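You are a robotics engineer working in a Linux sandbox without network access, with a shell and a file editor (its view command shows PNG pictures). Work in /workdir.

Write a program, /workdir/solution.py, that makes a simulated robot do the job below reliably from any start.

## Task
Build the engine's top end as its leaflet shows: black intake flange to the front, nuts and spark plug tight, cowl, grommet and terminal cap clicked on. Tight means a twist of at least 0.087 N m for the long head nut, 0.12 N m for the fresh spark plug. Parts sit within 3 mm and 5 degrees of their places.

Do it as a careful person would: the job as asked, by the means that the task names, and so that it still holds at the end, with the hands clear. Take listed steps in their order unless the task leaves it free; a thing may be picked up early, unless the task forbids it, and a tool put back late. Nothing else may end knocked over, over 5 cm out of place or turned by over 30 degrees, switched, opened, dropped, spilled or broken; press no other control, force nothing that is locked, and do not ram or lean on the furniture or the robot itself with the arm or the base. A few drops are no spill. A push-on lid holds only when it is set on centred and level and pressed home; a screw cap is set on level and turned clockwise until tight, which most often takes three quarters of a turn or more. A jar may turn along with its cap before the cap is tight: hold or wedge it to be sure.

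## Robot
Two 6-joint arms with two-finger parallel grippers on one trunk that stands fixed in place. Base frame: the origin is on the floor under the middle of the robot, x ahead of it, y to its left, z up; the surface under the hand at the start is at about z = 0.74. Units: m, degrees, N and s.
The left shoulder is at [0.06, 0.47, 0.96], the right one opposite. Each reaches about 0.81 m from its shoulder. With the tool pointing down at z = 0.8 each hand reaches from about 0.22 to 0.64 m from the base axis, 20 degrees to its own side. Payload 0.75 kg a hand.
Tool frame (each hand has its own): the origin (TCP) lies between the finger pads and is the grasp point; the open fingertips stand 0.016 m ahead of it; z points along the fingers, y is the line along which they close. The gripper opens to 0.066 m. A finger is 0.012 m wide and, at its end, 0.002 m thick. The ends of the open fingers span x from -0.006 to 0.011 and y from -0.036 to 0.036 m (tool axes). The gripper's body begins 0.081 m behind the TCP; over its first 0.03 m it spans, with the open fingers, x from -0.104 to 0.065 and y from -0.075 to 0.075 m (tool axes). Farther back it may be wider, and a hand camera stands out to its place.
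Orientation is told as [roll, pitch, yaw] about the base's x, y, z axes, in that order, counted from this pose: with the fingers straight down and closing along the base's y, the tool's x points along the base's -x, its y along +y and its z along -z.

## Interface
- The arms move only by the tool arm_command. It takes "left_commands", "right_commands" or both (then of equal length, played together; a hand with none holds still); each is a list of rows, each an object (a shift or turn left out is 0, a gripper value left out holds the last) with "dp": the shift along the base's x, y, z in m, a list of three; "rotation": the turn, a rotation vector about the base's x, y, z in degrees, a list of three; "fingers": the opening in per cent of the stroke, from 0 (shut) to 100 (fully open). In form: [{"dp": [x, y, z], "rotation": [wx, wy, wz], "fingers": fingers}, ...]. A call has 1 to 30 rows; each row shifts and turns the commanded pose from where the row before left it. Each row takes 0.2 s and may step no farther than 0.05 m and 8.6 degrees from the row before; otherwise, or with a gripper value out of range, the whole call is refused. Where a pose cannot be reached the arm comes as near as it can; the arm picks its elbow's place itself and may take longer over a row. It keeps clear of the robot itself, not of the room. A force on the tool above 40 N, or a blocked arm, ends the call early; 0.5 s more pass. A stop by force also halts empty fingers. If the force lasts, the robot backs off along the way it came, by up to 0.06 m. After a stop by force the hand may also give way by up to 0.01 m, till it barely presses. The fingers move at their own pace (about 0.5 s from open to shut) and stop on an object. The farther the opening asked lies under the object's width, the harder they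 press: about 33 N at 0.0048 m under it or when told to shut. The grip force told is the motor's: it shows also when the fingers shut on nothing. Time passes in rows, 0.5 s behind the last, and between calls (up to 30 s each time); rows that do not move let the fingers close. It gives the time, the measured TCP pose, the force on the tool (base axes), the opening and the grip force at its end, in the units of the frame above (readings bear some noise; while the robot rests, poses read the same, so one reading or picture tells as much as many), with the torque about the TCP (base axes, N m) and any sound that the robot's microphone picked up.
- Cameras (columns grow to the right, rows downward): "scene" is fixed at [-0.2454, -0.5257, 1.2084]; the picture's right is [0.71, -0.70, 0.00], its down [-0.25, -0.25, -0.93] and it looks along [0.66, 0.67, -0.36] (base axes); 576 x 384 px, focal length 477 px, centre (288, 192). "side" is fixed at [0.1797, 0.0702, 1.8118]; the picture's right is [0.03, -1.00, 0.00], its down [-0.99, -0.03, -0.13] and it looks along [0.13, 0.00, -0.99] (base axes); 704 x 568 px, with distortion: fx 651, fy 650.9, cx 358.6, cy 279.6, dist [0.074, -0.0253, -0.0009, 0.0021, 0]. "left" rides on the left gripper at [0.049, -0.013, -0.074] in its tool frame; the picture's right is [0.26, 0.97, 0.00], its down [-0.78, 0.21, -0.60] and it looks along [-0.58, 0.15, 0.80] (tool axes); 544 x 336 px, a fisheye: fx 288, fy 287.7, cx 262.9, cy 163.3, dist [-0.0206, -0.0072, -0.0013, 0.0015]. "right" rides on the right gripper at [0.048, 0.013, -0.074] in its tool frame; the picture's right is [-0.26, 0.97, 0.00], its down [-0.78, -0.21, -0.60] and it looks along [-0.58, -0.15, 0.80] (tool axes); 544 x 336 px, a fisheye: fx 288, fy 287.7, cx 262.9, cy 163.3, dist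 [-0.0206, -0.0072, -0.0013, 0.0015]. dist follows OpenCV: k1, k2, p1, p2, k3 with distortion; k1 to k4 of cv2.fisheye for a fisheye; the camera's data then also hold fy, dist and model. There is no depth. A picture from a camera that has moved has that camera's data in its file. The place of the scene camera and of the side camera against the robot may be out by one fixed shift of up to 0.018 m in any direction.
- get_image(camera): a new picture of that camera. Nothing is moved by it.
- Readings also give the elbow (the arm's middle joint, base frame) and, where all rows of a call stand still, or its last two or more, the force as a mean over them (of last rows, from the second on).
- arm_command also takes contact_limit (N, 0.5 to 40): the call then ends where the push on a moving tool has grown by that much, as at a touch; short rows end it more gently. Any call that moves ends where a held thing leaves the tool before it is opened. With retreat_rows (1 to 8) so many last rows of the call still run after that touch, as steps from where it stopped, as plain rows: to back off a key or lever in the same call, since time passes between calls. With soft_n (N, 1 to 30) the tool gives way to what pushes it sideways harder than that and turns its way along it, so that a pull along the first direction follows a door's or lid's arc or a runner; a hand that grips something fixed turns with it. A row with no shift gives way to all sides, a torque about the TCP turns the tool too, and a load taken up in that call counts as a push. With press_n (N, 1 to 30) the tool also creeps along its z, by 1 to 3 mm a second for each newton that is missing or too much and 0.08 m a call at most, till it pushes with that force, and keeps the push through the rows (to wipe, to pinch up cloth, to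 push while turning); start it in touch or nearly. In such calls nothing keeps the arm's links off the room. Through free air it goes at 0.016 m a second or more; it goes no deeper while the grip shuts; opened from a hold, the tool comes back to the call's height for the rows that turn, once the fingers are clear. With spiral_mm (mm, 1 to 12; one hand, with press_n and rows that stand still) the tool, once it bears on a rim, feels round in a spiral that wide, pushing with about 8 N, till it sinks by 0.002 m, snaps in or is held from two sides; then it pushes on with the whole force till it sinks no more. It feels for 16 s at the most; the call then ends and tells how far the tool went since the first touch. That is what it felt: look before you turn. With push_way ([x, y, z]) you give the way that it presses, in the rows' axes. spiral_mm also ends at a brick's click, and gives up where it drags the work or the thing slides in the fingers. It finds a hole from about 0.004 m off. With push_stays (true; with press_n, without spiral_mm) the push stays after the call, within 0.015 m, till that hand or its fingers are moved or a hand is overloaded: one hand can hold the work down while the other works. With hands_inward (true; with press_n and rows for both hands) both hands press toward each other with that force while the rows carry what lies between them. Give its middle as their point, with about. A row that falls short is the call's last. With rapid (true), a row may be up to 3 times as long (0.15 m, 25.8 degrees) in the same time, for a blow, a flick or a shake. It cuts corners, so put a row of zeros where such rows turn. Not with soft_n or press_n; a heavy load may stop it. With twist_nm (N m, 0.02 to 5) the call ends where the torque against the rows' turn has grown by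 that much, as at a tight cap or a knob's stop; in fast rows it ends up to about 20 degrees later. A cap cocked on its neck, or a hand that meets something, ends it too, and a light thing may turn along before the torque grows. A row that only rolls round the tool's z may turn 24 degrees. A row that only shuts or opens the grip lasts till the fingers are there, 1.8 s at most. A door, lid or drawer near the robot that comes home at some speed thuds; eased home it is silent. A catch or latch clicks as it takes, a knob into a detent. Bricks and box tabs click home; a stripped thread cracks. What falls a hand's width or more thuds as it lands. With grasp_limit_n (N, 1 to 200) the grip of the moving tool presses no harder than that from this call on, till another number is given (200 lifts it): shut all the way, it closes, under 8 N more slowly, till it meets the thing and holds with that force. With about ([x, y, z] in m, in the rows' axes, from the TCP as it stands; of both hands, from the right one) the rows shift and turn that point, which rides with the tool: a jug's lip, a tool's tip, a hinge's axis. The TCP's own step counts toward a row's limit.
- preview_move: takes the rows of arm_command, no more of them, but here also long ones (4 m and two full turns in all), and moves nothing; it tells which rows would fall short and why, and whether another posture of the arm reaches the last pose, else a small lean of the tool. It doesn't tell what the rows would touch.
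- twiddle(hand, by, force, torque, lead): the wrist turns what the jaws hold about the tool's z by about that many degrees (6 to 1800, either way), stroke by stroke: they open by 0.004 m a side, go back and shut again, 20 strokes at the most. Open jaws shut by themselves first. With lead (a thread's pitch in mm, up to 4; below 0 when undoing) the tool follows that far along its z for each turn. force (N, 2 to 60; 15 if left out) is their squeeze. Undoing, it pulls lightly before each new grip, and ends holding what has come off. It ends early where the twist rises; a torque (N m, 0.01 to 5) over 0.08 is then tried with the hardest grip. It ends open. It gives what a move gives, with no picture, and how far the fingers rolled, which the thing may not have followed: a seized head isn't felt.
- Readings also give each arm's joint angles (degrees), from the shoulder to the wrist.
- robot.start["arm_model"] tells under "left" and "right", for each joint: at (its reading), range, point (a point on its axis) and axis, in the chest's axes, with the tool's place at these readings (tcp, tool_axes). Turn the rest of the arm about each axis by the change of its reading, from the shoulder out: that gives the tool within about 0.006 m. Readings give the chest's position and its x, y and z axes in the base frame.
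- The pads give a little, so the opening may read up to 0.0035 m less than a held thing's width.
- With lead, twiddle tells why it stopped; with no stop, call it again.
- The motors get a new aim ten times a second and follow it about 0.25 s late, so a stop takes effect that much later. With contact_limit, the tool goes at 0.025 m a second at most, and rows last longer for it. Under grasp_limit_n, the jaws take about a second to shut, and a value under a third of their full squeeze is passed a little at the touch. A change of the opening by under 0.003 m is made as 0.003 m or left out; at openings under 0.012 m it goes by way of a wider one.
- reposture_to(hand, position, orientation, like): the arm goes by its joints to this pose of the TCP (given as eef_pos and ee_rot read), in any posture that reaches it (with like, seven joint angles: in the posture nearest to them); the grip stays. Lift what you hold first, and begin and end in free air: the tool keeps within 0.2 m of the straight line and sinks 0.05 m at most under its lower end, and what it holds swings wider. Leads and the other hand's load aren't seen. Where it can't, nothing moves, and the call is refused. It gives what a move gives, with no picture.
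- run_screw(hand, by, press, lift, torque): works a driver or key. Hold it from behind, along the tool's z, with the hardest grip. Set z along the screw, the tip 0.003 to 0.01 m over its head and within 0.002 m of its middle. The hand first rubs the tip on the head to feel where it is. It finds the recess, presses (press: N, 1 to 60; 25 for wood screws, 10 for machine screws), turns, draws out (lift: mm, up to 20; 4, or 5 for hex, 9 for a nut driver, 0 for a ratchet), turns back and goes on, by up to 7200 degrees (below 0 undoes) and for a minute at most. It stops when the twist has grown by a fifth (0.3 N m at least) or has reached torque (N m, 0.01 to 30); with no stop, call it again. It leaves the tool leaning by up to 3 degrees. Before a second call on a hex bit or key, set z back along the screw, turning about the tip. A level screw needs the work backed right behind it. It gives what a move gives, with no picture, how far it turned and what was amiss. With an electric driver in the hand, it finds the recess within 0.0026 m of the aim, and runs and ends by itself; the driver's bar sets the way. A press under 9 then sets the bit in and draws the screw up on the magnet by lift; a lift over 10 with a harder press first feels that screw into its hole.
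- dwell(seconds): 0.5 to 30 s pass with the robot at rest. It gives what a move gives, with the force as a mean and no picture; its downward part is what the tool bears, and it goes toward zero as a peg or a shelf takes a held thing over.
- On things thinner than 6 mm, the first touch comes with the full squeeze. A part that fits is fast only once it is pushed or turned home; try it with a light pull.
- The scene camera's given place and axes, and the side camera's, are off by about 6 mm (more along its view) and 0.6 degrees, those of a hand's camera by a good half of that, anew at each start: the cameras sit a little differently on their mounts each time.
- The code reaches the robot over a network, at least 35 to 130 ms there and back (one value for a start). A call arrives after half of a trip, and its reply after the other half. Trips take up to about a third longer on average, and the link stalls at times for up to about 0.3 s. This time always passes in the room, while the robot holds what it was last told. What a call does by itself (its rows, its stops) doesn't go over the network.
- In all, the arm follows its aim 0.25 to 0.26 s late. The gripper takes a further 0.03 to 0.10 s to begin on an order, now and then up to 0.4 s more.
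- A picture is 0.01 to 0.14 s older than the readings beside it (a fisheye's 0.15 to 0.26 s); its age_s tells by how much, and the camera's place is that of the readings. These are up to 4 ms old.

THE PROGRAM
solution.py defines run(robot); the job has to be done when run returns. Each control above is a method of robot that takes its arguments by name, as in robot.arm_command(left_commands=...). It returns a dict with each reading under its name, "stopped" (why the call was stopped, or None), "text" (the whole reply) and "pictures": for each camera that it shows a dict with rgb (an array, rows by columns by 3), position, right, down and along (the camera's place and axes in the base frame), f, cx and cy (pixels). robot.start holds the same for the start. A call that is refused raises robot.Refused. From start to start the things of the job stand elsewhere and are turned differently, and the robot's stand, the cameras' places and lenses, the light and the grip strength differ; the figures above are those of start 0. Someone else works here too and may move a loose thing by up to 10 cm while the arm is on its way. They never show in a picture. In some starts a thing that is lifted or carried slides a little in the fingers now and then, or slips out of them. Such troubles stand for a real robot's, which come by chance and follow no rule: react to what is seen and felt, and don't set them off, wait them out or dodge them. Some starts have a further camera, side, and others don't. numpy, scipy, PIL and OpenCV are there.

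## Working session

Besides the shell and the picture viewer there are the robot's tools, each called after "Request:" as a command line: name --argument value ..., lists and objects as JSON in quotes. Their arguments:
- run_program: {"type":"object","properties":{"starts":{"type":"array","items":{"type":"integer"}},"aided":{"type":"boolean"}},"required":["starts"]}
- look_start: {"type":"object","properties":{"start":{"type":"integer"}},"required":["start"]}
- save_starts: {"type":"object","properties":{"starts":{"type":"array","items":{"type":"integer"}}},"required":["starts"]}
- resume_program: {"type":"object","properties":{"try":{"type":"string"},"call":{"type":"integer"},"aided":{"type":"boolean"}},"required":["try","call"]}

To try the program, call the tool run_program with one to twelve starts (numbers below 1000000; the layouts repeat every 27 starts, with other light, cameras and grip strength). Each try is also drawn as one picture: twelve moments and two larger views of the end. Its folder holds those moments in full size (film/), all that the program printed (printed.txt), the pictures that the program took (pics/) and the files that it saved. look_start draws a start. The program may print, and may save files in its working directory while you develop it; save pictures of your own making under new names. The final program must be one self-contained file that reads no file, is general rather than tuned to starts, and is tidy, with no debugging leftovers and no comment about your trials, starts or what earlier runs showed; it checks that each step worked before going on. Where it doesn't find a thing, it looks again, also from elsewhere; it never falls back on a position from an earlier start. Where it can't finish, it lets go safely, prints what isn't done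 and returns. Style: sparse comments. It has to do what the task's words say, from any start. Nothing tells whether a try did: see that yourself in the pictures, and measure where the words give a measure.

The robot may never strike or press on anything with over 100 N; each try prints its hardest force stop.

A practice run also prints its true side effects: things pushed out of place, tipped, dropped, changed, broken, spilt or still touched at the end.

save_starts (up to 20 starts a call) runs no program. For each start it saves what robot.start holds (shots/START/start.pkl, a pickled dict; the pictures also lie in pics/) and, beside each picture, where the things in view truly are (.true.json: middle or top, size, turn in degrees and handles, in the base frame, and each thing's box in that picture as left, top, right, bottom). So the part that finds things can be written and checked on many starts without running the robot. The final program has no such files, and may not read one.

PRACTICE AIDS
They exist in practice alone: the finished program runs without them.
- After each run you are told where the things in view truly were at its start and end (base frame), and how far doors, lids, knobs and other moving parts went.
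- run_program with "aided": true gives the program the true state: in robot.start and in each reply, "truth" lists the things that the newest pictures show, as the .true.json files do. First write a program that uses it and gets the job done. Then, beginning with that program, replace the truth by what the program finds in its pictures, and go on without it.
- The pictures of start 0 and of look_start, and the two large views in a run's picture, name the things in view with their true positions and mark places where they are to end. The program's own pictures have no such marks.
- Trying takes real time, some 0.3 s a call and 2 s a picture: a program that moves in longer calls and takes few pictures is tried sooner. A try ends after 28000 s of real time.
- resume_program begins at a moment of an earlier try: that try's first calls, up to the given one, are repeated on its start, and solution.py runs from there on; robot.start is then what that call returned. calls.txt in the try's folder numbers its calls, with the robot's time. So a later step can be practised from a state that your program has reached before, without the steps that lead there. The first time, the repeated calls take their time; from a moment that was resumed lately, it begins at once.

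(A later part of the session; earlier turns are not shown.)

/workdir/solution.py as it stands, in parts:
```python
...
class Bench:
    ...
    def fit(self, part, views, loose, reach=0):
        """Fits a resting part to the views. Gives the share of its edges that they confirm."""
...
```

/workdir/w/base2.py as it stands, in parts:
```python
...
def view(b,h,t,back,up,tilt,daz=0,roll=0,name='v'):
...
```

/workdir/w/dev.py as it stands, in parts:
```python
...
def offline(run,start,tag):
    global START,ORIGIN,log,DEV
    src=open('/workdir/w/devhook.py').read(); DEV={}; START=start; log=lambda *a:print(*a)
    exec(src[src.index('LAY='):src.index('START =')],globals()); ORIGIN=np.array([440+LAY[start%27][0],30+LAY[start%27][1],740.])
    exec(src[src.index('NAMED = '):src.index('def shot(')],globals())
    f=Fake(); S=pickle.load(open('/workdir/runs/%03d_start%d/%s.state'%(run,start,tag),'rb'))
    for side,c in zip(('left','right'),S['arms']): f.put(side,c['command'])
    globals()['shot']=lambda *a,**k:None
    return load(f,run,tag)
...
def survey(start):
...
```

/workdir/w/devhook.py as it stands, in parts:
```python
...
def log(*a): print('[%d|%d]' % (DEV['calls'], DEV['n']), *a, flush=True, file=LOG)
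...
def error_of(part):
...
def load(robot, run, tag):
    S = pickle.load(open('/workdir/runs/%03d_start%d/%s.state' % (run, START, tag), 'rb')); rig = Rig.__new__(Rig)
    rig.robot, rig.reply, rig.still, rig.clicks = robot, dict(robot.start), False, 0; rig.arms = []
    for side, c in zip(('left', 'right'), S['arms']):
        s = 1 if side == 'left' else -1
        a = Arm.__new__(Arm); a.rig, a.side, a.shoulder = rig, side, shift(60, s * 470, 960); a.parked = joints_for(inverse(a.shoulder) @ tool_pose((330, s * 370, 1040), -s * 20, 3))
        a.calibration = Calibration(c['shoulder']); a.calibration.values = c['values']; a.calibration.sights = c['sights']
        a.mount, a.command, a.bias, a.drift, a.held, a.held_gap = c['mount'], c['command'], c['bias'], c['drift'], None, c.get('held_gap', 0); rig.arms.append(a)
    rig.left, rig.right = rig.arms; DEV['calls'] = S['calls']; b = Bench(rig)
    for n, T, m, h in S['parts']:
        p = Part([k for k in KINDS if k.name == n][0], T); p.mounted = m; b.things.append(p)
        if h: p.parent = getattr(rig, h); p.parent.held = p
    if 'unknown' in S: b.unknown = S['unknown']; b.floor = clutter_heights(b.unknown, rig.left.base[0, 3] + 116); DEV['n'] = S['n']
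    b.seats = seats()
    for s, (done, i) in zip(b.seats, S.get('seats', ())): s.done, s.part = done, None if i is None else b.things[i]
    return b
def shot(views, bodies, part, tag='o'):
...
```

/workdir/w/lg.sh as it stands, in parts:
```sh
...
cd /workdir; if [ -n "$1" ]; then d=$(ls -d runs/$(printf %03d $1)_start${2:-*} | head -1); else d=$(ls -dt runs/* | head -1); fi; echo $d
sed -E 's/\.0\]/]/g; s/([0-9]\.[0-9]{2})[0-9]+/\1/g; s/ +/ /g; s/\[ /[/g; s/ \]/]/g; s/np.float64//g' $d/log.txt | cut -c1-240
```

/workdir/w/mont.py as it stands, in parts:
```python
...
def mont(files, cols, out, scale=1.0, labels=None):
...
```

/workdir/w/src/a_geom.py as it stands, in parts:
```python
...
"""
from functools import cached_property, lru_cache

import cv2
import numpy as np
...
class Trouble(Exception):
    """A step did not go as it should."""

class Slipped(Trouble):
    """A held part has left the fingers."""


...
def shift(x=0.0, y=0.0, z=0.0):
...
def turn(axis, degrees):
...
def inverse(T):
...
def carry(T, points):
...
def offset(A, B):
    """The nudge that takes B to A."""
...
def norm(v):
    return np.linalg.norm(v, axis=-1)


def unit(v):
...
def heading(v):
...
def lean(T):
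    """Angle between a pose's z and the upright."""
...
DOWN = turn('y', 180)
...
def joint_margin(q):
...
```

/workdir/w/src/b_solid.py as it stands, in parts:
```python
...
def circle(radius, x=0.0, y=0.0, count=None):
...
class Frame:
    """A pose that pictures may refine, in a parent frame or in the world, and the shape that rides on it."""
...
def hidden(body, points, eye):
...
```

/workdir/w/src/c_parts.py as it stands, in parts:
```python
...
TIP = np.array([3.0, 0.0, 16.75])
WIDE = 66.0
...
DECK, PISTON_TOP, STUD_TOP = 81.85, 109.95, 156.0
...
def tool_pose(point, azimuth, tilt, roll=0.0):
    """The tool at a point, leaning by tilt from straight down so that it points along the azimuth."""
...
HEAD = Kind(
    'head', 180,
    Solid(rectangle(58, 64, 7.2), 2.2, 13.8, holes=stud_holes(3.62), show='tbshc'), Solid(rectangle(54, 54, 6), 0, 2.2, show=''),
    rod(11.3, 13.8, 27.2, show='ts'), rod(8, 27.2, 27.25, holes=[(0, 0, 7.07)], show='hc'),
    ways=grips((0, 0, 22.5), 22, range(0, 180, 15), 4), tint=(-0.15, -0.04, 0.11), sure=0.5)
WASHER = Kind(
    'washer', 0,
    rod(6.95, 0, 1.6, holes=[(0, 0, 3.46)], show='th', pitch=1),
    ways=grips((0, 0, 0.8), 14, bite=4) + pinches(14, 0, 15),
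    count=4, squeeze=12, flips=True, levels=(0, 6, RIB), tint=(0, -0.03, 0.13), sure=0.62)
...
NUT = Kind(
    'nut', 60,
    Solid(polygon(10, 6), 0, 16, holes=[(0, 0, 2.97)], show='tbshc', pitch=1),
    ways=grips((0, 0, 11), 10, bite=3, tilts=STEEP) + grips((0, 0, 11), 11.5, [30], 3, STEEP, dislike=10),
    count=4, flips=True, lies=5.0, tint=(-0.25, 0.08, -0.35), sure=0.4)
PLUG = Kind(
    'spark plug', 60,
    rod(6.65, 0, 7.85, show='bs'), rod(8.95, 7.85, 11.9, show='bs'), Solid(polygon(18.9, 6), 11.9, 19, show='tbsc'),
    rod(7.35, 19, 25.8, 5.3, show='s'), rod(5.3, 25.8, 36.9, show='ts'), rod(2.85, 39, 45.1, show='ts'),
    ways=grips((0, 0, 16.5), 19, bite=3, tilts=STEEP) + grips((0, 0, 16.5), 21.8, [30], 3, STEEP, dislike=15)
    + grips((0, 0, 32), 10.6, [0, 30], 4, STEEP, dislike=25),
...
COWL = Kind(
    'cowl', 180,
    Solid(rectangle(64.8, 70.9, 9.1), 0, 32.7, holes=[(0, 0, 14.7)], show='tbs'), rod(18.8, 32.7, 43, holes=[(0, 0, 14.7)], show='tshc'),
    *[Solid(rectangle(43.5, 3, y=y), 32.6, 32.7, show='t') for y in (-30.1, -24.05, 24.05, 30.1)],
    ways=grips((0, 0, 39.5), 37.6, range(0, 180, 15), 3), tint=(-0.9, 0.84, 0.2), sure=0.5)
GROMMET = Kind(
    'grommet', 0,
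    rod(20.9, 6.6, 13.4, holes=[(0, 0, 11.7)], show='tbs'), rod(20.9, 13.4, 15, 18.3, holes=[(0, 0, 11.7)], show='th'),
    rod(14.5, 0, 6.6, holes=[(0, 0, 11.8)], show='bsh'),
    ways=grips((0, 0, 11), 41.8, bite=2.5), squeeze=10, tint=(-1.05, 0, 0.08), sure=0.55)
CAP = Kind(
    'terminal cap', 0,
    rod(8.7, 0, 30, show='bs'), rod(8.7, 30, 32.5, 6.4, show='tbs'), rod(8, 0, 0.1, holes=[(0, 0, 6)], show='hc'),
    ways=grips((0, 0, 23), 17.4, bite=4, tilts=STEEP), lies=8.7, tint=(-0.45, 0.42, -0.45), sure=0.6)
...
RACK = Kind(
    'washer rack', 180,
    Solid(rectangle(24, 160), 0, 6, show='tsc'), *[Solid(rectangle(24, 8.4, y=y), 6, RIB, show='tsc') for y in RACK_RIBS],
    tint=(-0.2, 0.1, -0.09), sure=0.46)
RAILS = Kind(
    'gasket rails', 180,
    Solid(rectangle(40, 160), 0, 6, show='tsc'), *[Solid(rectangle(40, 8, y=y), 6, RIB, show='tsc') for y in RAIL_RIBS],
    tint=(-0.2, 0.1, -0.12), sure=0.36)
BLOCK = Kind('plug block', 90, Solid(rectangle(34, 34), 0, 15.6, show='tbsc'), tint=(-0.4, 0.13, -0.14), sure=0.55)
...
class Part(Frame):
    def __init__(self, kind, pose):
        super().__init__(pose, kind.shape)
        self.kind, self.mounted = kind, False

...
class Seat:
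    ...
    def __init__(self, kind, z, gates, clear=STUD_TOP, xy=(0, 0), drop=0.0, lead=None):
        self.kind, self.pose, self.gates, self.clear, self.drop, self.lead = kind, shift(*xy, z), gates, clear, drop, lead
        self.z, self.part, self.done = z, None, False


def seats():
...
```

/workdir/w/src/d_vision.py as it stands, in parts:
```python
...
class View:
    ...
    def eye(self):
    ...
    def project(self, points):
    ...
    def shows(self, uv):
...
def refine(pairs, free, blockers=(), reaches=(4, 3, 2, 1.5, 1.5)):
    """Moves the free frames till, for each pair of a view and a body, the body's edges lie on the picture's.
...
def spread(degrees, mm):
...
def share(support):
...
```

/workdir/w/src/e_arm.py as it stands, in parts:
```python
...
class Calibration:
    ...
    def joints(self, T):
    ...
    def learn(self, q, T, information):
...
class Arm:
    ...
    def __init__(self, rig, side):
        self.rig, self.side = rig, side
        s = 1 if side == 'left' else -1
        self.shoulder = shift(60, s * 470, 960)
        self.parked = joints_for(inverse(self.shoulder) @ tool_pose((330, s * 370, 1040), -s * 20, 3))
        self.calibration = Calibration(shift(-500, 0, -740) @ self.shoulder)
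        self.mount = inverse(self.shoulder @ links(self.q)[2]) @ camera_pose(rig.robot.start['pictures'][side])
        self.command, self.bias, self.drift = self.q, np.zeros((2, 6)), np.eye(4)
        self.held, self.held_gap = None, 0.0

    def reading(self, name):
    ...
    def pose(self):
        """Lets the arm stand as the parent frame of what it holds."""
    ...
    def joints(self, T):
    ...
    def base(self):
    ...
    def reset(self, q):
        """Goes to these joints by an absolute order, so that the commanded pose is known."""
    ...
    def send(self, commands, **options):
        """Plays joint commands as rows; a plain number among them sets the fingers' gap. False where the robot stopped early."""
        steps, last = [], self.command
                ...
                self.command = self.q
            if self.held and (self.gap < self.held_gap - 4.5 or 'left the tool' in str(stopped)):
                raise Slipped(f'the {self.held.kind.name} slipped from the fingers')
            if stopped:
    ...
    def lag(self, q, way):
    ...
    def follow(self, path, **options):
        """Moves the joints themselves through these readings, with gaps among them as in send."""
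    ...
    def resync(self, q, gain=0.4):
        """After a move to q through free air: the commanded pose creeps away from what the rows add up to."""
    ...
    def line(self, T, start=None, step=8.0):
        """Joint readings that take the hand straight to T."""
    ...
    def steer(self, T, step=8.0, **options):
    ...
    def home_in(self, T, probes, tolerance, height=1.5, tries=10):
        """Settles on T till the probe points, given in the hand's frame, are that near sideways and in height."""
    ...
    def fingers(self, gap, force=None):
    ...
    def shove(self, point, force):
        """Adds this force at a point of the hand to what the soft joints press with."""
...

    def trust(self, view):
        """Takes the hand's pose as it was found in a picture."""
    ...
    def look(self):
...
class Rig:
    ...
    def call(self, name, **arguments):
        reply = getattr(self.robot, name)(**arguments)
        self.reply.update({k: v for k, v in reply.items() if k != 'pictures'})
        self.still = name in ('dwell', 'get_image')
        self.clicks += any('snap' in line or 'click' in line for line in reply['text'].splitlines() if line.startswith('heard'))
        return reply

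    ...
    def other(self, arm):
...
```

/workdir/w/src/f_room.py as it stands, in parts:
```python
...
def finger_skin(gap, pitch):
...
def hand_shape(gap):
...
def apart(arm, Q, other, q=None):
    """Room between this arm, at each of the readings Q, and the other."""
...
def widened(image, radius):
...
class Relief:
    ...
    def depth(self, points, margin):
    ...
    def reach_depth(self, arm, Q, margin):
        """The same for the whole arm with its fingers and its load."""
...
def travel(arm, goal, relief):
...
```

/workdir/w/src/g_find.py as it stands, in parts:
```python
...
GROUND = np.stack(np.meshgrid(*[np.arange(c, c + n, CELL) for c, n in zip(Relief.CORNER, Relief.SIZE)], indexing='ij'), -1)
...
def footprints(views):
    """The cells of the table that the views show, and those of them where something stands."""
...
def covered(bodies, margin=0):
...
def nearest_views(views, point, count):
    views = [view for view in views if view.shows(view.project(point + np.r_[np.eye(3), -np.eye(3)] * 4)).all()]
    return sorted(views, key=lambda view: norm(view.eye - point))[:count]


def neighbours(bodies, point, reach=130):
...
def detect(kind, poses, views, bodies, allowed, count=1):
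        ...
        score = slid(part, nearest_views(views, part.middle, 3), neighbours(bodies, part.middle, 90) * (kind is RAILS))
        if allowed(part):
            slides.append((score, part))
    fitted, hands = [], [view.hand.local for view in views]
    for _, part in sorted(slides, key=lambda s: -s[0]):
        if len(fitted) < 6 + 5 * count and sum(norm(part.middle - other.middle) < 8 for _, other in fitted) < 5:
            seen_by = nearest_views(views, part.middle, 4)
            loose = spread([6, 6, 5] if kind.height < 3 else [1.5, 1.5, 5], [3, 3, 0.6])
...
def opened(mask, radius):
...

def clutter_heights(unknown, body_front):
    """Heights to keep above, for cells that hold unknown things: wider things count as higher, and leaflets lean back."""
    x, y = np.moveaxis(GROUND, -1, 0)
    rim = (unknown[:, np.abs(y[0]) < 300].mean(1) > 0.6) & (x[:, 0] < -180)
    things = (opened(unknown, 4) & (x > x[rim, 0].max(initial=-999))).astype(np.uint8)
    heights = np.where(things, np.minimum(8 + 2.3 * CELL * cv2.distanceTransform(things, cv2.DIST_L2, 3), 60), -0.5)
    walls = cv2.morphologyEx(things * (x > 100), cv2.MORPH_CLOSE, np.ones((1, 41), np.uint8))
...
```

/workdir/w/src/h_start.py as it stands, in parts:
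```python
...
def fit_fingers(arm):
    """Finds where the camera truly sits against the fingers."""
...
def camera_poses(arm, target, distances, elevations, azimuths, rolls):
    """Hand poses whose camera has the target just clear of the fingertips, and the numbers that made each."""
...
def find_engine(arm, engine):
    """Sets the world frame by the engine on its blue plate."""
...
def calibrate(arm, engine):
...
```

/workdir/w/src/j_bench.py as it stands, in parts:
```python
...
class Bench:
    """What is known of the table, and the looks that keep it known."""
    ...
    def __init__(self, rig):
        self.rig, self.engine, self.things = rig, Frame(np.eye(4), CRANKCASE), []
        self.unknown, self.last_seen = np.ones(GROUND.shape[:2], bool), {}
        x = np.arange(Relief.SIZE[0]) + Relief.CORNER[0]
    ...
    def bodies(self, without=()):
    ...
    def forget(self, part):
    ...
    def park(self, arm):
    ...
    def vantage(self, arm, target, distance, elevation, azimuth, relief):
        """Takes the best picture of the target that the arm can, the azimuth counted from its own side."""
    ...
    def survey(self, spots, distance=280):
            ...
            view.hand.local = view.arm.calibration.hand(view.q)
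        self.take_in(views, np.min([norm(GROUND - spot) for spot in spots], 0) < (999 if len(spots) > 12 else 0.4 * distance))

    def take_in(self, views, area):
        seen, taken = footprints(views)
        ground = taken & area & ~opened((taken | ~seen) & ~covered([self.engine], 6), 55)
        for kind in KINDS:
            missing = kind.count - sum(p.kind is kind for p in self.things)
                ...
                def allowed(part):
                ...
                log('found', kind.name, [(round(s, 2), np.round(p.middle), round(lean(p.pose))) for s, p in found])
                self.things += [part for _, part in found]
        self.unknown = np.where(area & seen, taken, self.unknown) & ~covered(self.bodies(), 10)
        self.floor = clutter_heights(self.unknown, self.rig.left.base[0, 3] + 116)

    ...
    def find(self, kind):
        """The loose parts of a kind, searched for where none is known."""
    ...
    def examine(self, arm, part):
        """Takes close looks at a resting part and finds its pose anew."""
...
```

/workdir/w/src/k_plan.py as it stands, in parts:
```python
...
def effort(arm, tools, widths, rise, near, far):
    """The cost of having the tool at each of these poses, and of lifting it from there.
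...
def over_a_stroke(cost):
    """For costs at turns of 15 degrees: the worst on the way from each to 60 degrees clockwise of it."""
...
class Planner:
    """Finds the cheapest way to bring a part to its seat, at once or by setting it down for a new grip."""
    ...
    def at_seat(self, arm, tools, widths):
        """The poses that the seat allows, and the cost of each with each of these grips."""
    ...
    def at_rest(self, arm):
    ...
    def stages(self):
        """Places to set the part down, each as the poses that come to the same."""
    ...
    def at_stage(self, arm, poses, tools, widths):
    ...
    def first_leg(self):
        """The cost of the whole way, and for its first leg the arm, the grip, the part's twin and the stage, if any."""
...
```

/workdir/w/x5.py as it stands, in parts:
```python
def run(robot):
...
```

```bash
cd /workdir; python - <<'E'
p='w/src/g_find.py'; s=open(p).read()
s=s.replace('''        if allowed(part):
            slides.append((score, part))
''','''        slides.append((score, part))
''')
s=s.replace('''    for _, part in sorted(slides, key=lambda s: -s[0]):
        if len(fitted) < 6 + 5 * count and sum(norm(part.middle - other.middle) < 8 for _, other in fitted) < 5:
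''','''    for _, part in sorted(slides, key=lambda s: -s[0])[:100 * count]:
        if len(fitted) < 6 + 5 * count and sum(norm(part.middle - other.middle) < 8 for _, other in fitted) < 5 and allowed(part):
''')
open(p,'w').write(s)
E
cat > w/u7.py <<'E'
exec(open('w/dev.py').read())
import cProfile,pstats
b,V=survey(110); b.things=[]
cProfile.run('b.take_in(V,np.ones(GROUND.shape[:2],bool))','/tmp/p'); pstats.Stats('/tmp/p').sort_stats('cumtime').print_stats(14)
E
export OMP_NUM_THREADS=1; python w/u7.py | cut -c1-260 | sed 's/np.float64//g; s/array//g; s/  */ /g'
```

```text
found barrel [((0.85), ([ 93., 126., 23.]), 1)]
found cowl [((0.88), ([ -34., -229., 21.]), 1)]
found base gasket [((0.96), ([-131., 261., 15.]), 13)]
found copper gasket [((0.91), ([-137., 181., 16.]), 0)]
found head [((0.81), ([ 9., 280., 13.]), 0)]
found grommet [((0.9), ([ 56., -165., 7.]), 0)]
found gasket rails [((0.62), ([-135., 225., 7.]), 0)]
found washer rack [((0.73), ([-156., -225., 7.]), 1)]
found plug block [((0.81), ([ -25., -150., 7.]), 1)]
found terminal cap [((0.84), ([ 120., -184., 8.]), 90)]
found spark plug [((0.66), ([ -25., -150., 27.]), 1)]
found nut [((0.73), ([ -9., -303., 5.]), 89), ((0.73), ([-65., -85., 5.]), 89), ((0.72), ([-100., -139., 8.]), 0), ((0.67), ([ 18., -108., 5.]), 91)]
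found washer [((1.0), ([-155., -291., 16.]), 1), ((0.95), ([-155., -159., 16.]), 3), ((0.86), ([145., 99., 1.]), 0), ((0.85), ([-152., -235., 11.]), 31)]
Sun Jan 3 14:36:47 2027 /tmp/p

 106609986 function calls (105584862 primitive calls) in 136.079 seconds

 Ordered by: cumulative time
 List reduced from 311 to 14 due to restriction <14>

 ncalls tottime percall cumtime percall filename:lineno(function)
 1 0.000 0.000 136.079 136.079 {built-in method builtins.exec}
 1 0.000 0.000 136.078 136.078 <string>:1(<module>)
 1 0.015 0.015 136.078 136.078 /workdir/w/src/j_bench.py:81(take_in)
 13 0.258 0.020 135.442 10.419 /workdir/w/src/g_find.py:119(detect)
 24333 1.955 0.000 77.488 0.003 /workdir/w/src/g_find.py:47(slid)
 70298 1.694 0.000 43.083 0.001 /workdir/w/src/d_vision.py:90(outline)
 25333 2.463 0.000 37.988 0.001 /workdir/w/src/g_find.py:34(nearest_views)
 664297 7.910 0.000 32.503 0.000 /workdir/w/src/d_vision.py:29(project)
 75321 0.426 0.000 29.218 0.000 /workdir/w/src/b_solid.py:102(hides)
 216212 12.574 0.000 28.738 0.000 /workdir/w/src/b_solid.py:65(hides)
 66526 9.581 0.000 27.663 0.000 /workdir/w/src/d_vision.py:141(matches)
 2160934 1.559 0.000 18.172 0.000 /workdir/w/src/a_geom.py:61(norm)
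 3618611 16.398 0.000 16.398 0.000 {method 'reduce' of 'numpy.ufunc' objects}
```

```bash
cd /workdir; python - <<'E'
p='w/src/j_bench.py'; s=open(p).read()
s=s.replace("        ground = taken & area & ~opened((taken | ~seen) & ~covered([self.engine], 6), 55)\n","        ground = taken & area & on_table(np.where(area & seen, taken, self.unknown) & ~covered([self.engine], 6))\n")
s=s.replace("                self.things += [part for _, part in found]\n","""                for _, thing in found:
                    if kind in (RAILS, RACK, BLOCK):
                        thing.local = shift(*thing.pose[:2, 3]) @ turn('z', heading(thing.pose[:, 0]))
                    self.things.append(thing)
""")
open(p,'w').write(s)
p='w/src/g_find.py'; s=open(p).read()
s=s.replace('''def clutter_heights(unknown, body_front):''','''def behind_the_rim(taken):
    x, y = np.moveaxis(GROUND, -1, 0)
    rim = (taken[:, np.abs(y[0]) < 300].mean(1) > 0.8) & (x[:, 0] < -180)
    return x > x[rim, 0].max(initial=-999)


def on_table(taken):
    """The cells that belong neither to the table's surroundings nor to a leaflet."""
    vast = cv2.morphologyEx(taken.astype(np.uint8), cv2.MORPH_OPEN, np.ones((41, 61), np.uint8))
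    return (widened(vast, 7) == 0) & behind_the_rim(taken)


def clutter_heights(unknown, body_front):''')
s=s.replace('''    x, y = np.moveaxis(GROUND, -1, 0)
    rim = (unknown[:, np.abs(y[0]) < 300].mean(1) > 0.6) & (x[:, 0] < -180)
    things = (opened(unknown, 4) & (x > x[rim, 0].max(initial=-999))).astype(np.uint8)
''','''    x = GROUND[..., 0]
    things = (opened(unknown, 4) & behind_the_rim(unknown)).astype(np.uint8)
''')
s=s.replace('''    views = [view for view in views if view.shows(view.project(point + np.r_[np.eye(3), -np.eye(3)] * 4)).all()]
    return sorted(views, key=lambda view: norm(view.eye - point))[:count]
''','''    around = point + np.r_[np.eye(3), -np.eye(3)] * 4
    views = sorted(views, key=lambda view: norm(view.eye - point))
    return list(islice((view for view in views if view.shows(view.project(around)).all()), count))
''')
open(p,'w').write(s)
p='w/src/a_geom.py'; s=open(p).read()
s=s.replace("lru_cache\n","lru_cache\nfrom itertools import islice\n",1).replace("    return np.linalg.norm(v, axis=-1)","    return np.sqrt(np.einsum('...i,...i->...', v, v))")
open(p,'w').write(s)
E
cat > w/u7.py <<'E'
exec(open('w/dev.py').read())
ims=[]
for s in map(int,sys.argv[1:]):
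    b,V=survey(s); seen,taken=footprints(V); u=np.where(seen,taken,True); g=taken&on_table(u&~covered([b.engine],6))
    F=[Part(RACK, shift(-155, -225)), Part(BLOCK, shift(-25, -150)), Part(RAILS, shift(-135, 225))]
    h=clutter_heights(u&~covered(b.bodies()+F,10),b.rig.left.base[0,3]+116)[::2,::2]
    a=cv2.applyColorMap(np.clip(h*2.5,0,255).astype(np.uint8),cv2.COLORMAP_JET); a[g&(h<1)]=255; a[g&(h>=1)&(np.indices(g.shape).sum(0)%2==0)]=255; ims.append(a[::-1,::-1].copy())
mont(ims,3,'w/m.png',.85,sys.argv[1:])
E
python w/u7.py 110 121 126 117 130 125
```

```text
(no output)
```

View /workdir/w/m.png

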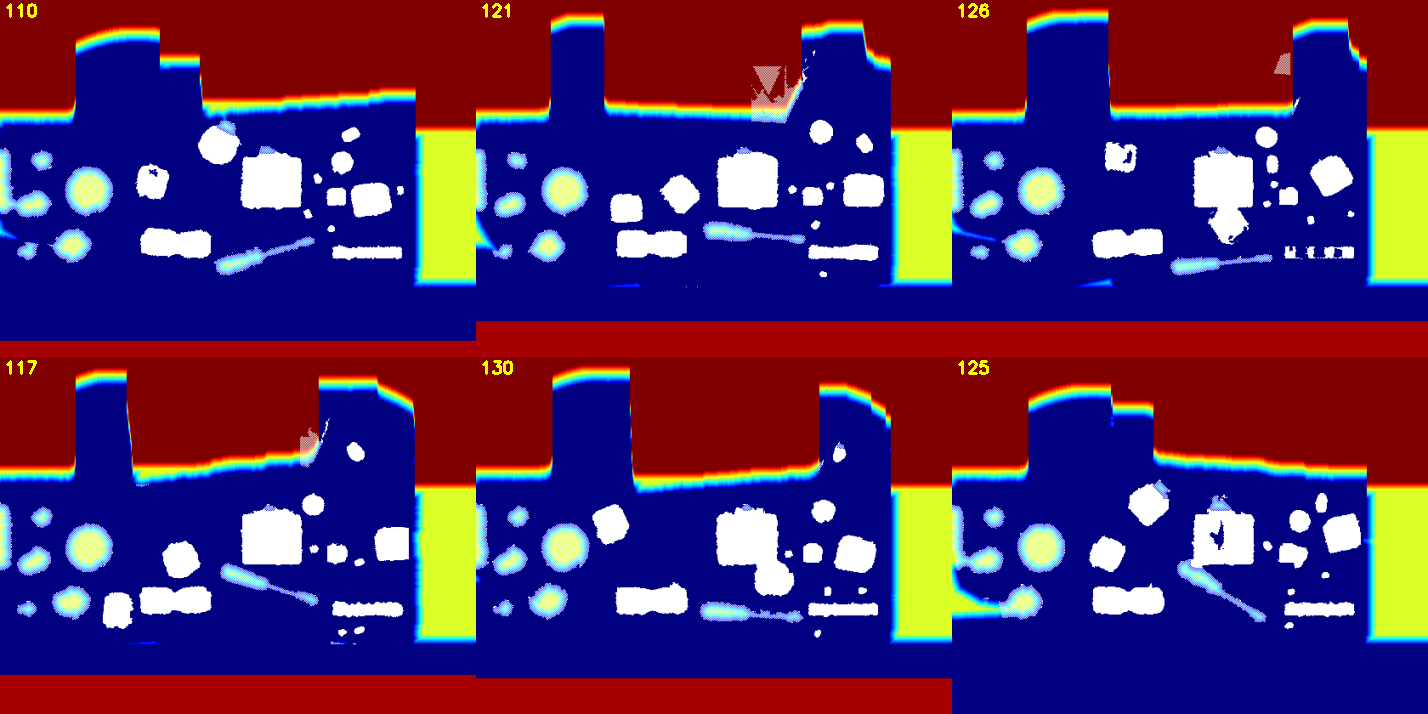

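```bash
cd /workdir; python - <<'E'
p='w/src/j_bench.py'; s=open(p).read()
s=s.replace("self.unknown, self.last_seen = np.ones(GROUND.shape[:2], bool), {}","self.unknown, self.unseen = np.ones((2,) + GROUND.shape[:2], bool)\n        self.last_seen = {}")
s=s.replace("self.take_in(views, np.min([norm(GROUND - spot) for spot in spots], 0) < (999 if len(spots) > 12 else 0.4 * distance))","self.take_in(views, np.min([norm(GROUND - spot) for spot in spots], 0) < 0.5 * distance)")
s=s.replace('''        ground = taken & area & on_table(np.where(area & seen, taken, self.unknown) & ~covered([self.engine], 6))
''','''        self.unknown = np.where(seen & (area | self.unseen), taken, self.unknown) & ~covered([self.engine], 6)
        self.unseen &= ~seen
        ground = taken & area & on_table(self.unknown)
''')
s=s.replace('''        self.unknown = np.where(area & seen, taken, self.unknown) & ~covered(self.bodies(), 10)
''','''        self.unknown = without_shadows(self.unknown, covered(self.bodies(), 8))
''')
open(p,'w').write(s)
p='w/src/g_find.py'; s=open(p).read()
s=s.replace('''def behind_the_rim(taken):''','''def without_shadows(taken, known):
    """The taken cells but for the known ones and the scraps that hang on to these."""
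    labels = cv2.connectedComponents(opened(taken & ~known, 4).astype(np.uint8))[1]
    scraps = np.unique(labels[widened(known.astype(np.uint8), 2) > 0])
    scraps = scraps[(scraps > 0) & (np.bincount(labels.ravel())[scraps] < 300)]
    return taken & ~known & ~np.isin(labels, scraps)


def behind_the_rim(taken):''')
open(p,'w').write(s)
p='w/devhook.py'; s=open(p).read()
s=s.replace("b.unknown = S['unknown'];","b.unknown = S['unknown']; b.unseen[:] = False;")
open(p,'w').write(s)
p='w/u4.py'; s=open(p).read()
s=s.replace("np.ones(GROUND.shape[:2],bool)","np.min([norm(GROUND - spot) for spot in b.WHOLE], 0) < 140")
open(p,'w').write(s)
E
export OMP_NUM_THREADS=1 OPENBLAS_NUM_THREADS=1; (python w/u4.py $(seq 108 121) > /tmp/a.log 2>&1 &  python w/u4.py $(seq 122 134) > /tmp/b.log 2>&1; wait; cat /tmp/a.log /tmp/b.log ) > /tmp/det.log 2>&1 &
sleep 150; cat /tmp/a.log /tmp/b.log
```

```text
108 19 55s 
109 19 53s 
122 19 50s 
123 19 57s 
```

```bash
cd /workdir; cat > w/src/m_hands.py <<'E'


# ---------------------------------------------------------------- handling

def probes(part):
    """Points round a held part's foot, in the hand's frame."""
    return carry(part.local, np.c_[circle(min(part.kind.radius, 28), count=4), np.zeros(4)])


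def slides_of(part):
    """A held part's pose in the hand, and the poses that it may have slid to."""
    pivot = shift(*TIP - [0, 0, 3])
    yield part.local
    if part.kind.period == 60:
        yield from part.local @ turn('z', [30, 15, -15])
    yield from pivot @ turn('y', [10, -10, 22, -22, 36, -36]) @ inverse(pivot) @ part.local
    yield from (shift(x, 0, z) @ part.local for x, z in circle(4.5, count=6))


def measure(arm, watcher, anchors):
    """Finds the hand against the anchors, and the held part in the hand."""
    part, own = arm.held, arm.look()
    views = [own] + ([watcher.look()] if watcher else [])
    part.parent, fingers = own.hand, Frame(np.eye(4), hand_shape(own.gap), own.hand)
    free = {view.hand: (view.hand.local, spread(0.25, 0.8)) for view in views}
    known = [(view, body) for view in views for body in anchors] + [(view, fingers) for view in views[1:]]
    refine(known, free, [fingers, part], (7, 5, 4, 3, 2, 1.5))
    pairs, loose, best = [(view, part) for view in views], spread([2, 5, 2], [1.5, 0.7, 1.5]), (-1, None, None)
    before = part.local
    for guess in list(slides_of(part)):
        part.local = guess
        support = share(refine(pairs, {part: (guess, loose)}, anchors + [fingers], (7, 5, 4, 3, 2, 1.5, 1.5))[0])
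        if support > best[0] + 0.03:
            best = support, guess, part.local
        if best[0] > part.kind.sure + 0.2:
            break
    part.local, free[part] = best[2], (best[1], loose)
    support = refine(known + pairs, free, [fingers], (3, 2, 1.5, 1.5))[0]
    shot(views, [part, fingers] + anchors, part)
    log('measure', ' '.join('%.2f/%d' % support[k] for k in pairs), 'anchors', ' '.join('%.2f' % share({k: v for k, v in support.items() if k[0] is w and k[1] is not part} or {0: (0, 0)}) for w in views), 'hand', offset(own.hand.local, free[own.hand][0]).round(1), 'grip', offset(part.local, before).round(1), 'at', part.pose[:3, 3].round(1), 'lean %.1f gap %.1f' % (lean(part.pose), own.gap), 'F', arm.reading('force').round(), error_of(part))
    part.parent = arm
    for view in views:
        view.arm.trust(view)
    if share({pair: support[pair] for pair in pairs}) < 0.7 * part.kind.sure:
        part.local = before
        raise Trouble(f'the {part.kind.name} does not show in the fingers')


def lift(arm, height):
    """Straight up as far as the arm reaches."""
    path = arm.line(shift(z=height) @ arm.hand)
    arm.follow(path[np.cumprod(joint_margin(path) > -3) > 0])


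def release(arm):
    part = arm.held
    arm.relax()
    part.local, part.parent, arm.held = part.pose, None, None
    arm.fingers(arm.gap + 9)
    lift(arm, max(carry(part.pose, part.shape.corners)[:, 2].max() - carry(arm.hand, TIP)[2], 0) + 16)


def pick(bench, arm, part, way, views):
    kind, relief = part.kind, bench.relief()
    grasp, width = kind.tools[way], kind.widths[way]
    T = part.pose @ grasp
    rise = max(relief.reach_depth(arm, arm.calibration.joints(T), 6), carry(part.pose, part.shape.corners)[:, 2].max() - carry(T, TIP)[2]) + 12
    travel(arm, arm.calibration.joints(shift(z=rise) @ T), relief)
    view, around = arm.look(), neighbours(bench.bodies(), part.middle)
    fit(part, views + [view], around, spread(2, 1.5))
    support, count = refine([(view, part)], {}, around, (1.5,))[0][view, part]
    log('last look %.2f/%d' % (support, count), offset(view.hand.local, arm.hand).round(1), error_of(part))
    if support < 0.6 * kind.sure and count > 15 and not part.doubted:
        shot([view], [part], part)
        part.doubted = True
        raise Trouble(f'the {kind.name} seems to have moved')
    arm.trust(view)
    T = part.pose @ grasp
    pinch = 2.0 * (kind.height < 3 and bench.relief([part]).depth(carry(T, finger_skin(width, 4)) - [0, 0, 1], 0) > 0)
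    arm.fingers(width + 8)
    for _ in range(4):
        arm.steer(shift(z=4.5) @ T)
        arm.home_in(shift(z=4.5) @ T, TIP[None], 0.7, tries=5)
        arm.steer(shift(z=-pinch) @ T)
        miss = carry(arm.hand, TIP) - carry(T, TIP)
        log('at grasp', miss.round(1), 'pinch', pinch, 'F', arm.reading('force').round())
        if norm(miss[:2]) < 1.3 and -2 - pinch < miss[2] < 1 - pinch / 2:
            break
    arm.fingers(width - 4 if kind is GROMMET else 0, kind.squeeze)
    log('gap %.1f for' % arm.gap, width, 'force', arm.reading('grip_force'))
    if abs(arm.gap - width + 1.5) > 3.5:
        arm.fingers(width + 8)
        lift(arm, rise)
        raise Trouble(f'the fingers missed the {kind.name}')
    on_engine = part.foot > DECK - 10
    part.local = inverse(arm.hand) @ part.pose
    part.local[1, 3] = inverse(grasp)[1, 3]
    part.parent, part.doubted, arm.held, arm.held_gap = arm, False, part, arm.gap
    lift(arm, bench.relief().depth(part.pose[None, :3, 3], 30) + 12 if on_engine else rise + 8)


def set_down(bench, arm, goal, look=True):
    part = arm.held
    travel(arm, arm.calibration.joints(shift(z=22) @ goal @ inverse(part.local)), bench.relief())
    if look:
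        measure(arm, None, neighbours(bench.bodies(), goal[:3, 3], 110))
    T = goal @ inverse(part.local)
    arm.steer(shift(z=4) @ T)
    arm.home_in(shift(z=4) @ T, probes(part), 0.7, tries=5)
    arm.steer(shift(z=-0.7) @ T)
    log('set down', offset(part.pose, goal).round(1), 'F', arm.reading('force').round())
    release(arm)
    part.local = shift(*(part.middle - carry(goal, [0, 0, part.kind.height / 2]))[:2]) @ goal


def watch(bench, arm, poses):
    """Puts the other arm where its camera has a good view of the held part as this arm brings it to these poses."""
    part, watcher, relief = arm.held, bench.rig.other(arm), bench.relief()
    target = carry(poses[0], [0, 0, min(part.kind.height / 2, 8)])
    views, grid = camera_poses(watcher, target, [170, 200, 240], np.arange(10, 61, 10),
                               heading(target - watcher.base[:3, 3]) + np.arange(-60, 61, 15), [-40, 0, 40])
    Q, hand = watcher.calibration.joints(views), poses[0] @ inverse(part.local)
    ok = np.flatnonzero(joint_margin(Q) > 4)
    for pose in poses:
        ok = ok[apart(watcher, Q[ok], arm, arm.calibration.joints(pose @ inverse(part.local))) > 15] if len(ok) else ok
    ok = ok[relief.reach_depth(watcher, Q[ok], 10) == 0] if len(ok) else ok
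    if not len(ok):
        return None
    own = unit(target - carry(hand, arm.mount[:3, 3]))
    blockers = [Frame(hand, hand_shape(arm.gap))] + bench.stack()
    points = carry(poses[0], part.shape.edges[::len(part.shape.edges) // 60 + 1, :3])
    cost = {}
    for i in ok:
        if tuple(grid[i, :3]) not in cost:
            eye = carry(views[i], watcher.mount[:3, 3])
            cost[tuple(grid[i, :3])] = (100 * np.any([hidden(body, points, eye) for body in blockers], 0).mean()
                                        + 40 * (unit(target - eye) @ own) ** 2 + 0.15 * grid[i, 0] + 0.4 * abs(grid[i, 1] - 28))
    best = min(ok, key=lambda i: cost[tuple(grid[i, :3])] + 0.1 * abs(grid[i, 3]))
    log('watch', grid[best].round(), round(cost[tuple(grid[best, :3])]))
    travel(watcher, Q[best], relief)
    return watcher


def swing(arm, pose, tool, start, end):
    """Joint readings that carry the tool clockwise round a part's axis, from one angle to another."""
    angles = np.linspace(start, end, int(abs(end - start) / 7.6) + 2)[1:]
    path = arm.joints(pose @ turn('z', -angles) @ tool)
    if joint_margin(path).min() < -6:
        raise Trouble(f'the {arm.side} arm cannot turn that far')
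    return list(path)


def lower(bench, arm, seat, goal):
    """Brings the held part over its seat and threads it down to where it can be let go. Gives the arm that watched."""
    part, stack, end = arm.held, bench.stack(), seat.z + seat.drop

    def at(z, aside=(0, 0)):
        return shift(*aside, z - goal[2, 3]) @ goal

    def descend(z):
        while part.foot > z + 2:
            stop = part.foot - (part.foot - z) / np.ceil((part.foot - z) / 30)
            arm.steer(at(stop) @ inverse(part.local), step=10)
            measure(arm, watcher, stack)
            if part.foot > stop + 5:
                raise Trouble(f'the {part.kind.name} sticks on its way down')
            if stop < z + 1:
                break

    watcher = watch(bench, arm, [at(seat.gates[0][0] + 8), at(seat.clear + 16), goal] + [goal @ turn('z', -60)] * bool(seat.lead))
    travel(arm, arm.calibration.joints(at(seat.clear + 16) @ inverse(part.local)), bench.relief())
    measure(arm, watcher, stack)
    for top, bottom in seat.gates:
        descend(top + 7)
        for k in range(8):
            hover = at(top + 2.3, 0.3 * np.sqrt(k) * np.array([np.cos(2.4 * k), np.sin(2.4 * k)])) @ inverse(part.local)
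            arm.steer(hover)
            if top == seat.gates[0][0]:
                arm.home_in(hover, probes(part), 0.5, 1.2, tries=8)
            log('hover', offset(part.pose, at(top)).round(1))
            arm.steer(shift(z=bottom - part.foot) @ arm.hand, step=10)
            if seat.lead:
                arm.follow(swing(arm, at(bottom + 1), inverse(part.local), 0, 60))
            measure(arm, watcher, stack)
            if (top - part.foot > min((top - end) / 2, 2.5) and norm((part.pose - goal)[:2, 3]) < 2.5
                    and lean(part.pose) < (25 if part.kind is WASHER else 7)):
                break
            lift(arm, top + 5 - part.foot)
        else:
            raise Trouble(f'the {part.kind.name} does not go on')
    if not seat.lead:
        descend(end)
    return watcher


def best_tool(bench, part, tools, widths, costs, stroke=False):
    """The arm, the turn of the part's place and the tool that suit best for working on a mounted part."""
    relief, options = bench.relief([part]), []
    for arm in bench.rig.arms:
        cost = effort(arm, shift(*part.pose[:3, 3]) @ EVERY_15[:, None] @ tools, widths, 30, relief, relief) + costs
        cost = over_a_stroke(cost) if stroke else cost
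        options.append((cost.min(), arm, *np.unravel_index(cost.argmin(), cost.shape)))
    cost, arm, i, way = min(options, key=lambda option: option[0])
    log('best tool', arm.side, round(cost), 'yaw', 15 * i, 'tilt %.0f' % lean(tools[way] @ DOWN))
    if np.isinf(cost):
        raise Trouble(f'no arm can work on the {part.kind.name}')
    return arm, EVERY_15[i], way


def approach(bench, arm, T):
    """Brings the empty hand over T and finds it there against the engine."""
    bench.park(bench.rig.other(arm))
    arm.fingers(WIDE)
    relief = bench.relief()
    travel(arm, arm.calibration.joints(shift(z=relief.reach_depth(arm, arm.calibration.joints(T), 6) + 14) @ T), relief)
    view = arm.look()
    before = view.hand.local
    bench.learn(view)
    log('approach', offset(view.hand.local, before).round(1))


def tighten(bench, seat):
    """Runs a nut or plug down in strokes of a sixth of a turn. Once it is tight, the fingers ride up on its corners."""
    part, kind = seat.part, seat.kind
    flats = kind.widths[0]
    ways = kind.widths == flats
    z, tools = min(part.foot, seat.z + seat.drop), kind.tools[ways]
    arm, yaw, way = best_tool(bench, Part(kind, seat.pose, part), tools, kind.widths[ways] + 2, kind.costs[ways], stroke=True)
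    tool, opening = tools[way], flats + 9.5

    def place():
        return shift(z=z - seat.z) @ seat.pose @ yaw
    middle = place() @ turn('z', -30) @ tool
    approach(bench, arm, middle)
    arm.fingers(opening)
    arm.steer(middle)
    arm.follow(swing(arm, place(), tool, 30, 0))
    narrowest, stalls, gaps = flats - 0.3, 0, []
    for stroke in range(int(6 * seat.drop / seat.lead) + 30):
        arm.resync(arm.joints(place() @ tool))
        pause = 53 if stroke % 2 else 23
        arm.follow([0] + swing(arm, place(), tool, 0, pause), grasp_limit_n=FIRM[kind] if stalls else 12)
        gap = arm.gap
        arm.follow(swing(arm, place(), tool, pause, 60) + [opening] + swing(arm, place(), tool, 60, 0))
        gaps.append(gap)
        stalls += gap > narrowest + 0.055 * flats
        narrowest, z = min(narrowest, gap), max(z - seat.lead / 6, seat.z)
        if stalls == 4 or gap < flats - 3:
            break
    log('strokes', len(gaps), ' '.join('%.1f' % g for g in gaps))
    lift(arm, kind.height + 10)
    part.local = place()
    return stalls == 4


def press_home(bench, seat, limit):
    """Presses on the top of a part with both fingertips."""
    part, gap = seat.part, PRESS_GAP[seat.kind]
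    corner, tilts = TIP + [4.7, 0, 0], np.arange(12, 61, 6)
    tools = tool_pose((0, 0, part.kind.height), 0, tilts) @ shift(*-corner)
    arm, yaw, way = best_tool(bench, part, tools, np.full(len(tools), gap - 7), 0.5 * tilts)
    T = shift(*part.pose[:3, 3]) @ yaw @ tools[way]
    approach(bench, arm, T)
    arm.fingers(gap)
    arm.steer(shift(z=4) @ T)
    arm.home_in(shift(z=4) @ T, corner[None], 0.6)
    arm.steer(shift(z=-1) @ T)
    for _ in range(16):
        force, miss = arm.reading('force'), carry(arm.hand, corner) - carry(T, corner)
        log('press', miss.round(1), force.round(), bench.rig.clicks)
        if force[2] > limit or miss[2] < -9 or not arm.shove(corner, np.r_[0.4 * force[:2], -3.5]):
            break
    arm.relax()
    lift(arm, 30)


FIRM = {NUT: 26, PLUG: 20}
PRESS_GAP = {COWL: 30.7, GROMMET: 27.5, CAP: 3.0}
E
cat > w/src/n_run.py <<'E'


# ---------------------------------------------------------------- the job

class Job:
    def __init__(self, robot):
        self.rig = Rig(robot)
        self.bench, self.seats = Bench(self.rig), seats()

    def get_ready(self):
        for arm in self.rig.arms:
            arm.reset(arm.parked)
        for arm in self.rig.arms:
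            if not (any(fit_fingers(arm) for _ in range(3)) and find_engine(arm, self.bench.engine) and calibrate(arm, self.bench.engine)):
                raise Trouble(f'the {arm.side} camera could not find the engine')
            self.bench.park(arm)
        self.bench.survey(Bench.WHOLE)

    def deliver(self, seat):
        """Takes a part one leg of its way: to a place for a new grip, or to its seat."""
        bench, kind = self.bench, seat.kind
        planners = [Planner(bench, part, seat) for part in bench.find(kind)]
        if not planners:
            raise Missing(f'the {kind.name} cannot be found')
        planner = min(planners, key=lambda p: min(p.at_rest(arm).min() for arm in self.rig.arms) - 100 * p.part.staged)
        part, looked = planner.part, {}
        cost, arm, way, twin, stage = planner.first_leg()
        while arm not in looked:
            looked[arm] = bench.examine(arm, part)
            cost, arm, way, twin, stage = planner.first_leg()
        if np.isinf(cost):
            raise Trouble(f'no arm can take the {kind.name}')
        bench.park(self.rig.other(arm))
        part.local = part.local @ twin
        pick(bench, arm, part, way, looked[arm])
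        grip = inverse(part.local)[None], kind.widths[[way]]
        if stage is not None:
            set_down(bench, arm, stage[planner.at_stage(arm, stage, *grip).argmin()])
            part.staged = True
            return
        poses, cost = planner.at_seat(arm, *grip)
        watcher = lower(bench, arm, seat, poses[cost.argmin()])
        release(arm)
        seat.part, part.mounted = part, True
        arm.fingers(WIDE)
        self.check(seat, [arm.look()] + ([watcher.look()] if watcher else []))

    def close_looks(self, seat):
        """A picture of the seat from each arm."""
        views, relief = [], self.bench.relief()
        for arm in self.rig.arms:
            self.bench.park(self.rig.other(arm))
            arm.fingers(WIDE)
            views.append(self.bench.vantage(arm, seat.pose[:3, 3] + [0, 0, 5], 130 + seat.kind.radius, 35, 0, relief))
        return [view for view in views if view]

    def check(self, seat, views):
        """Finds the seat's part in the views. Where it is not on its seat, it counts as loose again or as lost."""
        part, kind, stack = seat.part, seat.kind, self.bench.stack()
        anchors = [body for body in stack if body is not part]
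        refine([(view, body) for view in views for body in anchors], {view.hand: (view.hand.local, spread(0.25, 0.8)) for view in views}, stack)
        level = seat.pose @ turn('z', heading(part.pose[:, 0]))
        guesses = [level, part.pose] + [shift(z=z) @ level for z in (2, seat.drop)]
        if seat.lead:
            guesses = [guess @ turn('z', yaw) for guess in guesses for yaw in (0, 20, 40)]
        best = -1, None
        for guess in guesses:
            part.local = guess
            support = share(refine([(view, part) for view in views], {part: (guess, spread([1.5, 1.5, 5], 1))}, stack)[0])
            best = (support, part.local) if support > best[0] + 0.02 else best
        support, part.local = best
        shot(views, stack, part)
        miss = part.pose[:3, 3] - seat.pose[:3, 3]
        log('check', kind.name, '%.2f' % support, miss.round(1), 'lean %.1f yaw %.0f' % (lean(part.pose), heading(part.pose[:, 0])), error_of(part))
        seen = support > 0.7 * kind.sure
        if not (seen and norm(miss[:2]) < 3 and miss[2] < seat.drop + 2.5 and lean(part.pose) < (25 if kind.height < 3 else 7)):
            seat.part, part.mounted = None, False
            if not seen:
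                self.bench.forget(part)
            raise Trouble(f'the {kind.name} is not on its seat')
        return miss[2]

    def secure(self, seat):
        """Tightens the seat's part or clicks it on, where it needs that. True once it holds."""
        if seat.lead:
            tight = tighten(self.bench, seat)
            return self.check(seat, self.close_looks(seat)) < 1.2 and tight
        if seat.kind in PRESS_GAP:
            for limit in 27, 34:
                press_home(self.bench, seat, limit)
                if self.rig.clicks > seat.clicks:
                    break
            self.check(seat, self.close_looks(seat))
            if self.rig.clicks == seat.clicks:
                seat.part.mounted, seat.part = False, None
                return False
        return True

    def free_hands(self, seat):
        """After trouble: sets down what is still held, or writes it off as lost."""
        for arm in self.rig.arms:
            part = arm.held
            if part and not arm.slipped:
                if norm(part.pose[:2, 3]) < 50:
                    lift(arm, max(seat.clear + 14 - part.foot, 5))
                planner, grip = Planner(self.bench, part, seat), (inverse(part.local)[None], np.array([arm.gap]))
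                poses = np.concatenate(list(planner.stages()) or [part.pose[None]])
                cost = planner.at_stage(arm, poses, *grip)[:, 0] + 0.02 * norm(poses[:, :2, 3] - part.pose[:2, 3])
                set_down(self.bench, arm, poses[cost.argmin()], look=False)
            elif part:
                part.local, part.parent, arm.held, arm.slipped = part.pose, None, None, False
                arm.fingers(arm.held_gap + 8)
                lift(arm, 30)
                if norm((part.pose - seat.pose)[:2, 3]) < 8:
                    part.local = shift(z=seat.drop) @ seat.pose @ turn('z', heading(part.pose[:, 0]))
                    seat.part, part.mounted = part, True
                    self.check(seat, self.close_looks(seat))
                else:
                    self.bench.forget(part)

    def mount(self, seat):
        below = [s.part for s in self.seats if s.done and s.kind is CENTRED_ON.get(seat.kind)]
        if below:
            seat.pose[:2, 3] = below[0].pose[:2, 3]
        for _ in range(14):
            try:
                self.free_hands(seat)
                if seat.part is None:
                    seat.clicks = self.rig.clicks
                    self.deliver(seat)
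                if seat.part and self.secure(seat):
                    seat.done = True
                    return
            except Missing:
                raise
            except Trouble as trouble:
                log('TROUBLE', trouble)
                print(f'Trying again: {trouble}.')
        raise Trouble(f'the {seat.kind.name} could not be fitted')

    def stand_clear(self):
        seat = next((seat for seat in self.seats if not seat.done), self.seats[-1])
        for step in [lambda: self.free_hands(seat)] * 2 + [lambda arm=arm: self.bench.park(arm) for arm in self.rig.arms]:
            try:
                step()
            except Trouble as trouble:
                print(f'While standing clear: {trouble}.')


CENTRED_ON = {PLUG: HEAD, COWL: HEAD, GROMMET: COWL, CAP: PLUG}


def run(robot):
    job = Job(robot)
    try:
        job.get_ready()
        for seat in job.seats:
            job.mount(seat)
    except Trouble as trouble:
        print(f'Stopped: {trouble}.')
    job.stand_clear()
    left = [seat.kind.name for seat in job.seats if not seat.done]
    print('Not done: ' + ', '.join(left) + '.' if left else 'The top end is built.')
E
python - <<'E'
p='w/src/a_geom.py'; s=open(p).read()
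s=s.replace('''class Slipped(Trouble):
    """A held part has left the fingers."""''','''class Missing(Trouble):
    """A part is nowhere to be seen."""''')
open(p,'w').write(s)
p='w/src/c_parts.py'; s=open(p).read()
s=s.replace("self.kind, self.mounted = kind, False","self.kind, self.mounted, self.staged, self.doubted = kind, False, False, False")
s=s.replace("self.z, self.part, self.done = z, None, False","self.z, self.part, self.done, self.clicks = z, None, False, 0")
open(p,'w').write(s)
p='w/src/e_arm.py'; s=open(p).read()
s=s.replace("self.held, self.held_gap = None, 0.0","self.held, self.held_gap, self.slipped = None, 0.0, False")
s=s.replace('''            if self.held and (self.gap < self.held_gap - 4.5 or 'left the tool' in str(stopped)):
                raise Slipped(''','''            if self.held and (self.gap < 0.4 * self.held_gap or 'left the tool' in str(stopped)):
                self.slipped = True
                raise Trouble(''')
s=s.replace('''    def trust(self, view):''','''    def relax(self):
        """Stops pressing on whatever the hand touches."""
        self.send([self.q - self.lag(self.q, 0)])

    def trust(self, view):''')
s=s.replace('''        reply = getattr(self.robot, name)(**arguments)
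''','''        try:
            reply = getattr(self.robot, name)(**arguments)
        except self.robot.Refused as refusal:
            raise Trouble(f'the robot refused: {refusal}') from refusal
''')
open(p,'w').write(s)
p='w/src/m_hands.py'; s=open(p).read()
s=s.replace('''def best_tool(bench, part, tools, widths, costs, stroke=False):
    """The arm, the turn of the part's place and the tool that suit best for working on a mounted part."""''','''def best_tool(bench, part, place, tools, widths, costs, stroke=False):
    """The arm, the turn about a place and the tool that suit best for working on a mounted part."""''')
s=s.replace("effort(arm, shift(*part.pose[:3, 3]) @ EVERY_15","effort(arm, place @ EVERY_15")
s=s.replace("best_tool(bench, Part(kind, seat.pose, part), tools,","best_tool(bench, part, seat.pose, tools,")
s=s.replace('''    arm, yaw, way = best_tool(bench, part, tools, np.full(len(tools), gap - 7), 0.5 * tilts)
    T = shift(*part.pose[:3, 3]) @ yaw @ tools[way]''','''    place = shift(*part.pose[:3, 3])
    arm, yaw, way = best_tool(bench, part, place, tools, np.full(len(tools), gap - 7), 0.5 * tilts)
    T = place @ yaw @ tools[way]''')
open(p,'w').write(s)
p='w/devhook.py'; s=open(p).read()
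s=s.replace("a.mount, a.command, a.bias, a.drift, a.held, a.held_gap =","a.slipped = False; a.mount, a.command, a.bias, a.drift, a.held, a.held_gap =")
open(p,'w').write(s)
E
sleep 400; cat /tmp/a.log /tmp/b.log
```

```text
108 19 55s 
109 19 53s 
110 19 55s  | washer [-155. -203.   16.] [  3. -32.  -5.] lean 31/0 | washer [-152. -235.    7.] [-0. -0.  4.] lean 31/0
111 19 55s 
112 19 60s 
113 19 58s 
114 19 54s  | washer [-152. -190.    7.] [-1. -0.  4.] lean 30/0 | washer [-155. -276.    7.] [-1. -0.  4.] lean 31/0
115 19 56s 
116 19 60s 
117 19 58s 
118 19 53s 
119 19 54s  | spark plug [ -25. -150.   27.] [ 2.  0. -3.] lean 0/0
122 19 50s 
123 19 57s 
124 19 50s  | washer [-155. -203.   16.] [-0. 44.  0.] lean 7/0
125 19 61s  | washer [-156. -190.    7.] [-1. -2.  4.] lean 37/0
126 19 49s 
127 19 54s 
128 19 62s  | washer [-154. -234.    7.] [-1. -1.  4.] lean 34/0
129 19 57s 
130 19 58s 
131 19 54s 
132 19 53s 
133 19 57s 
```

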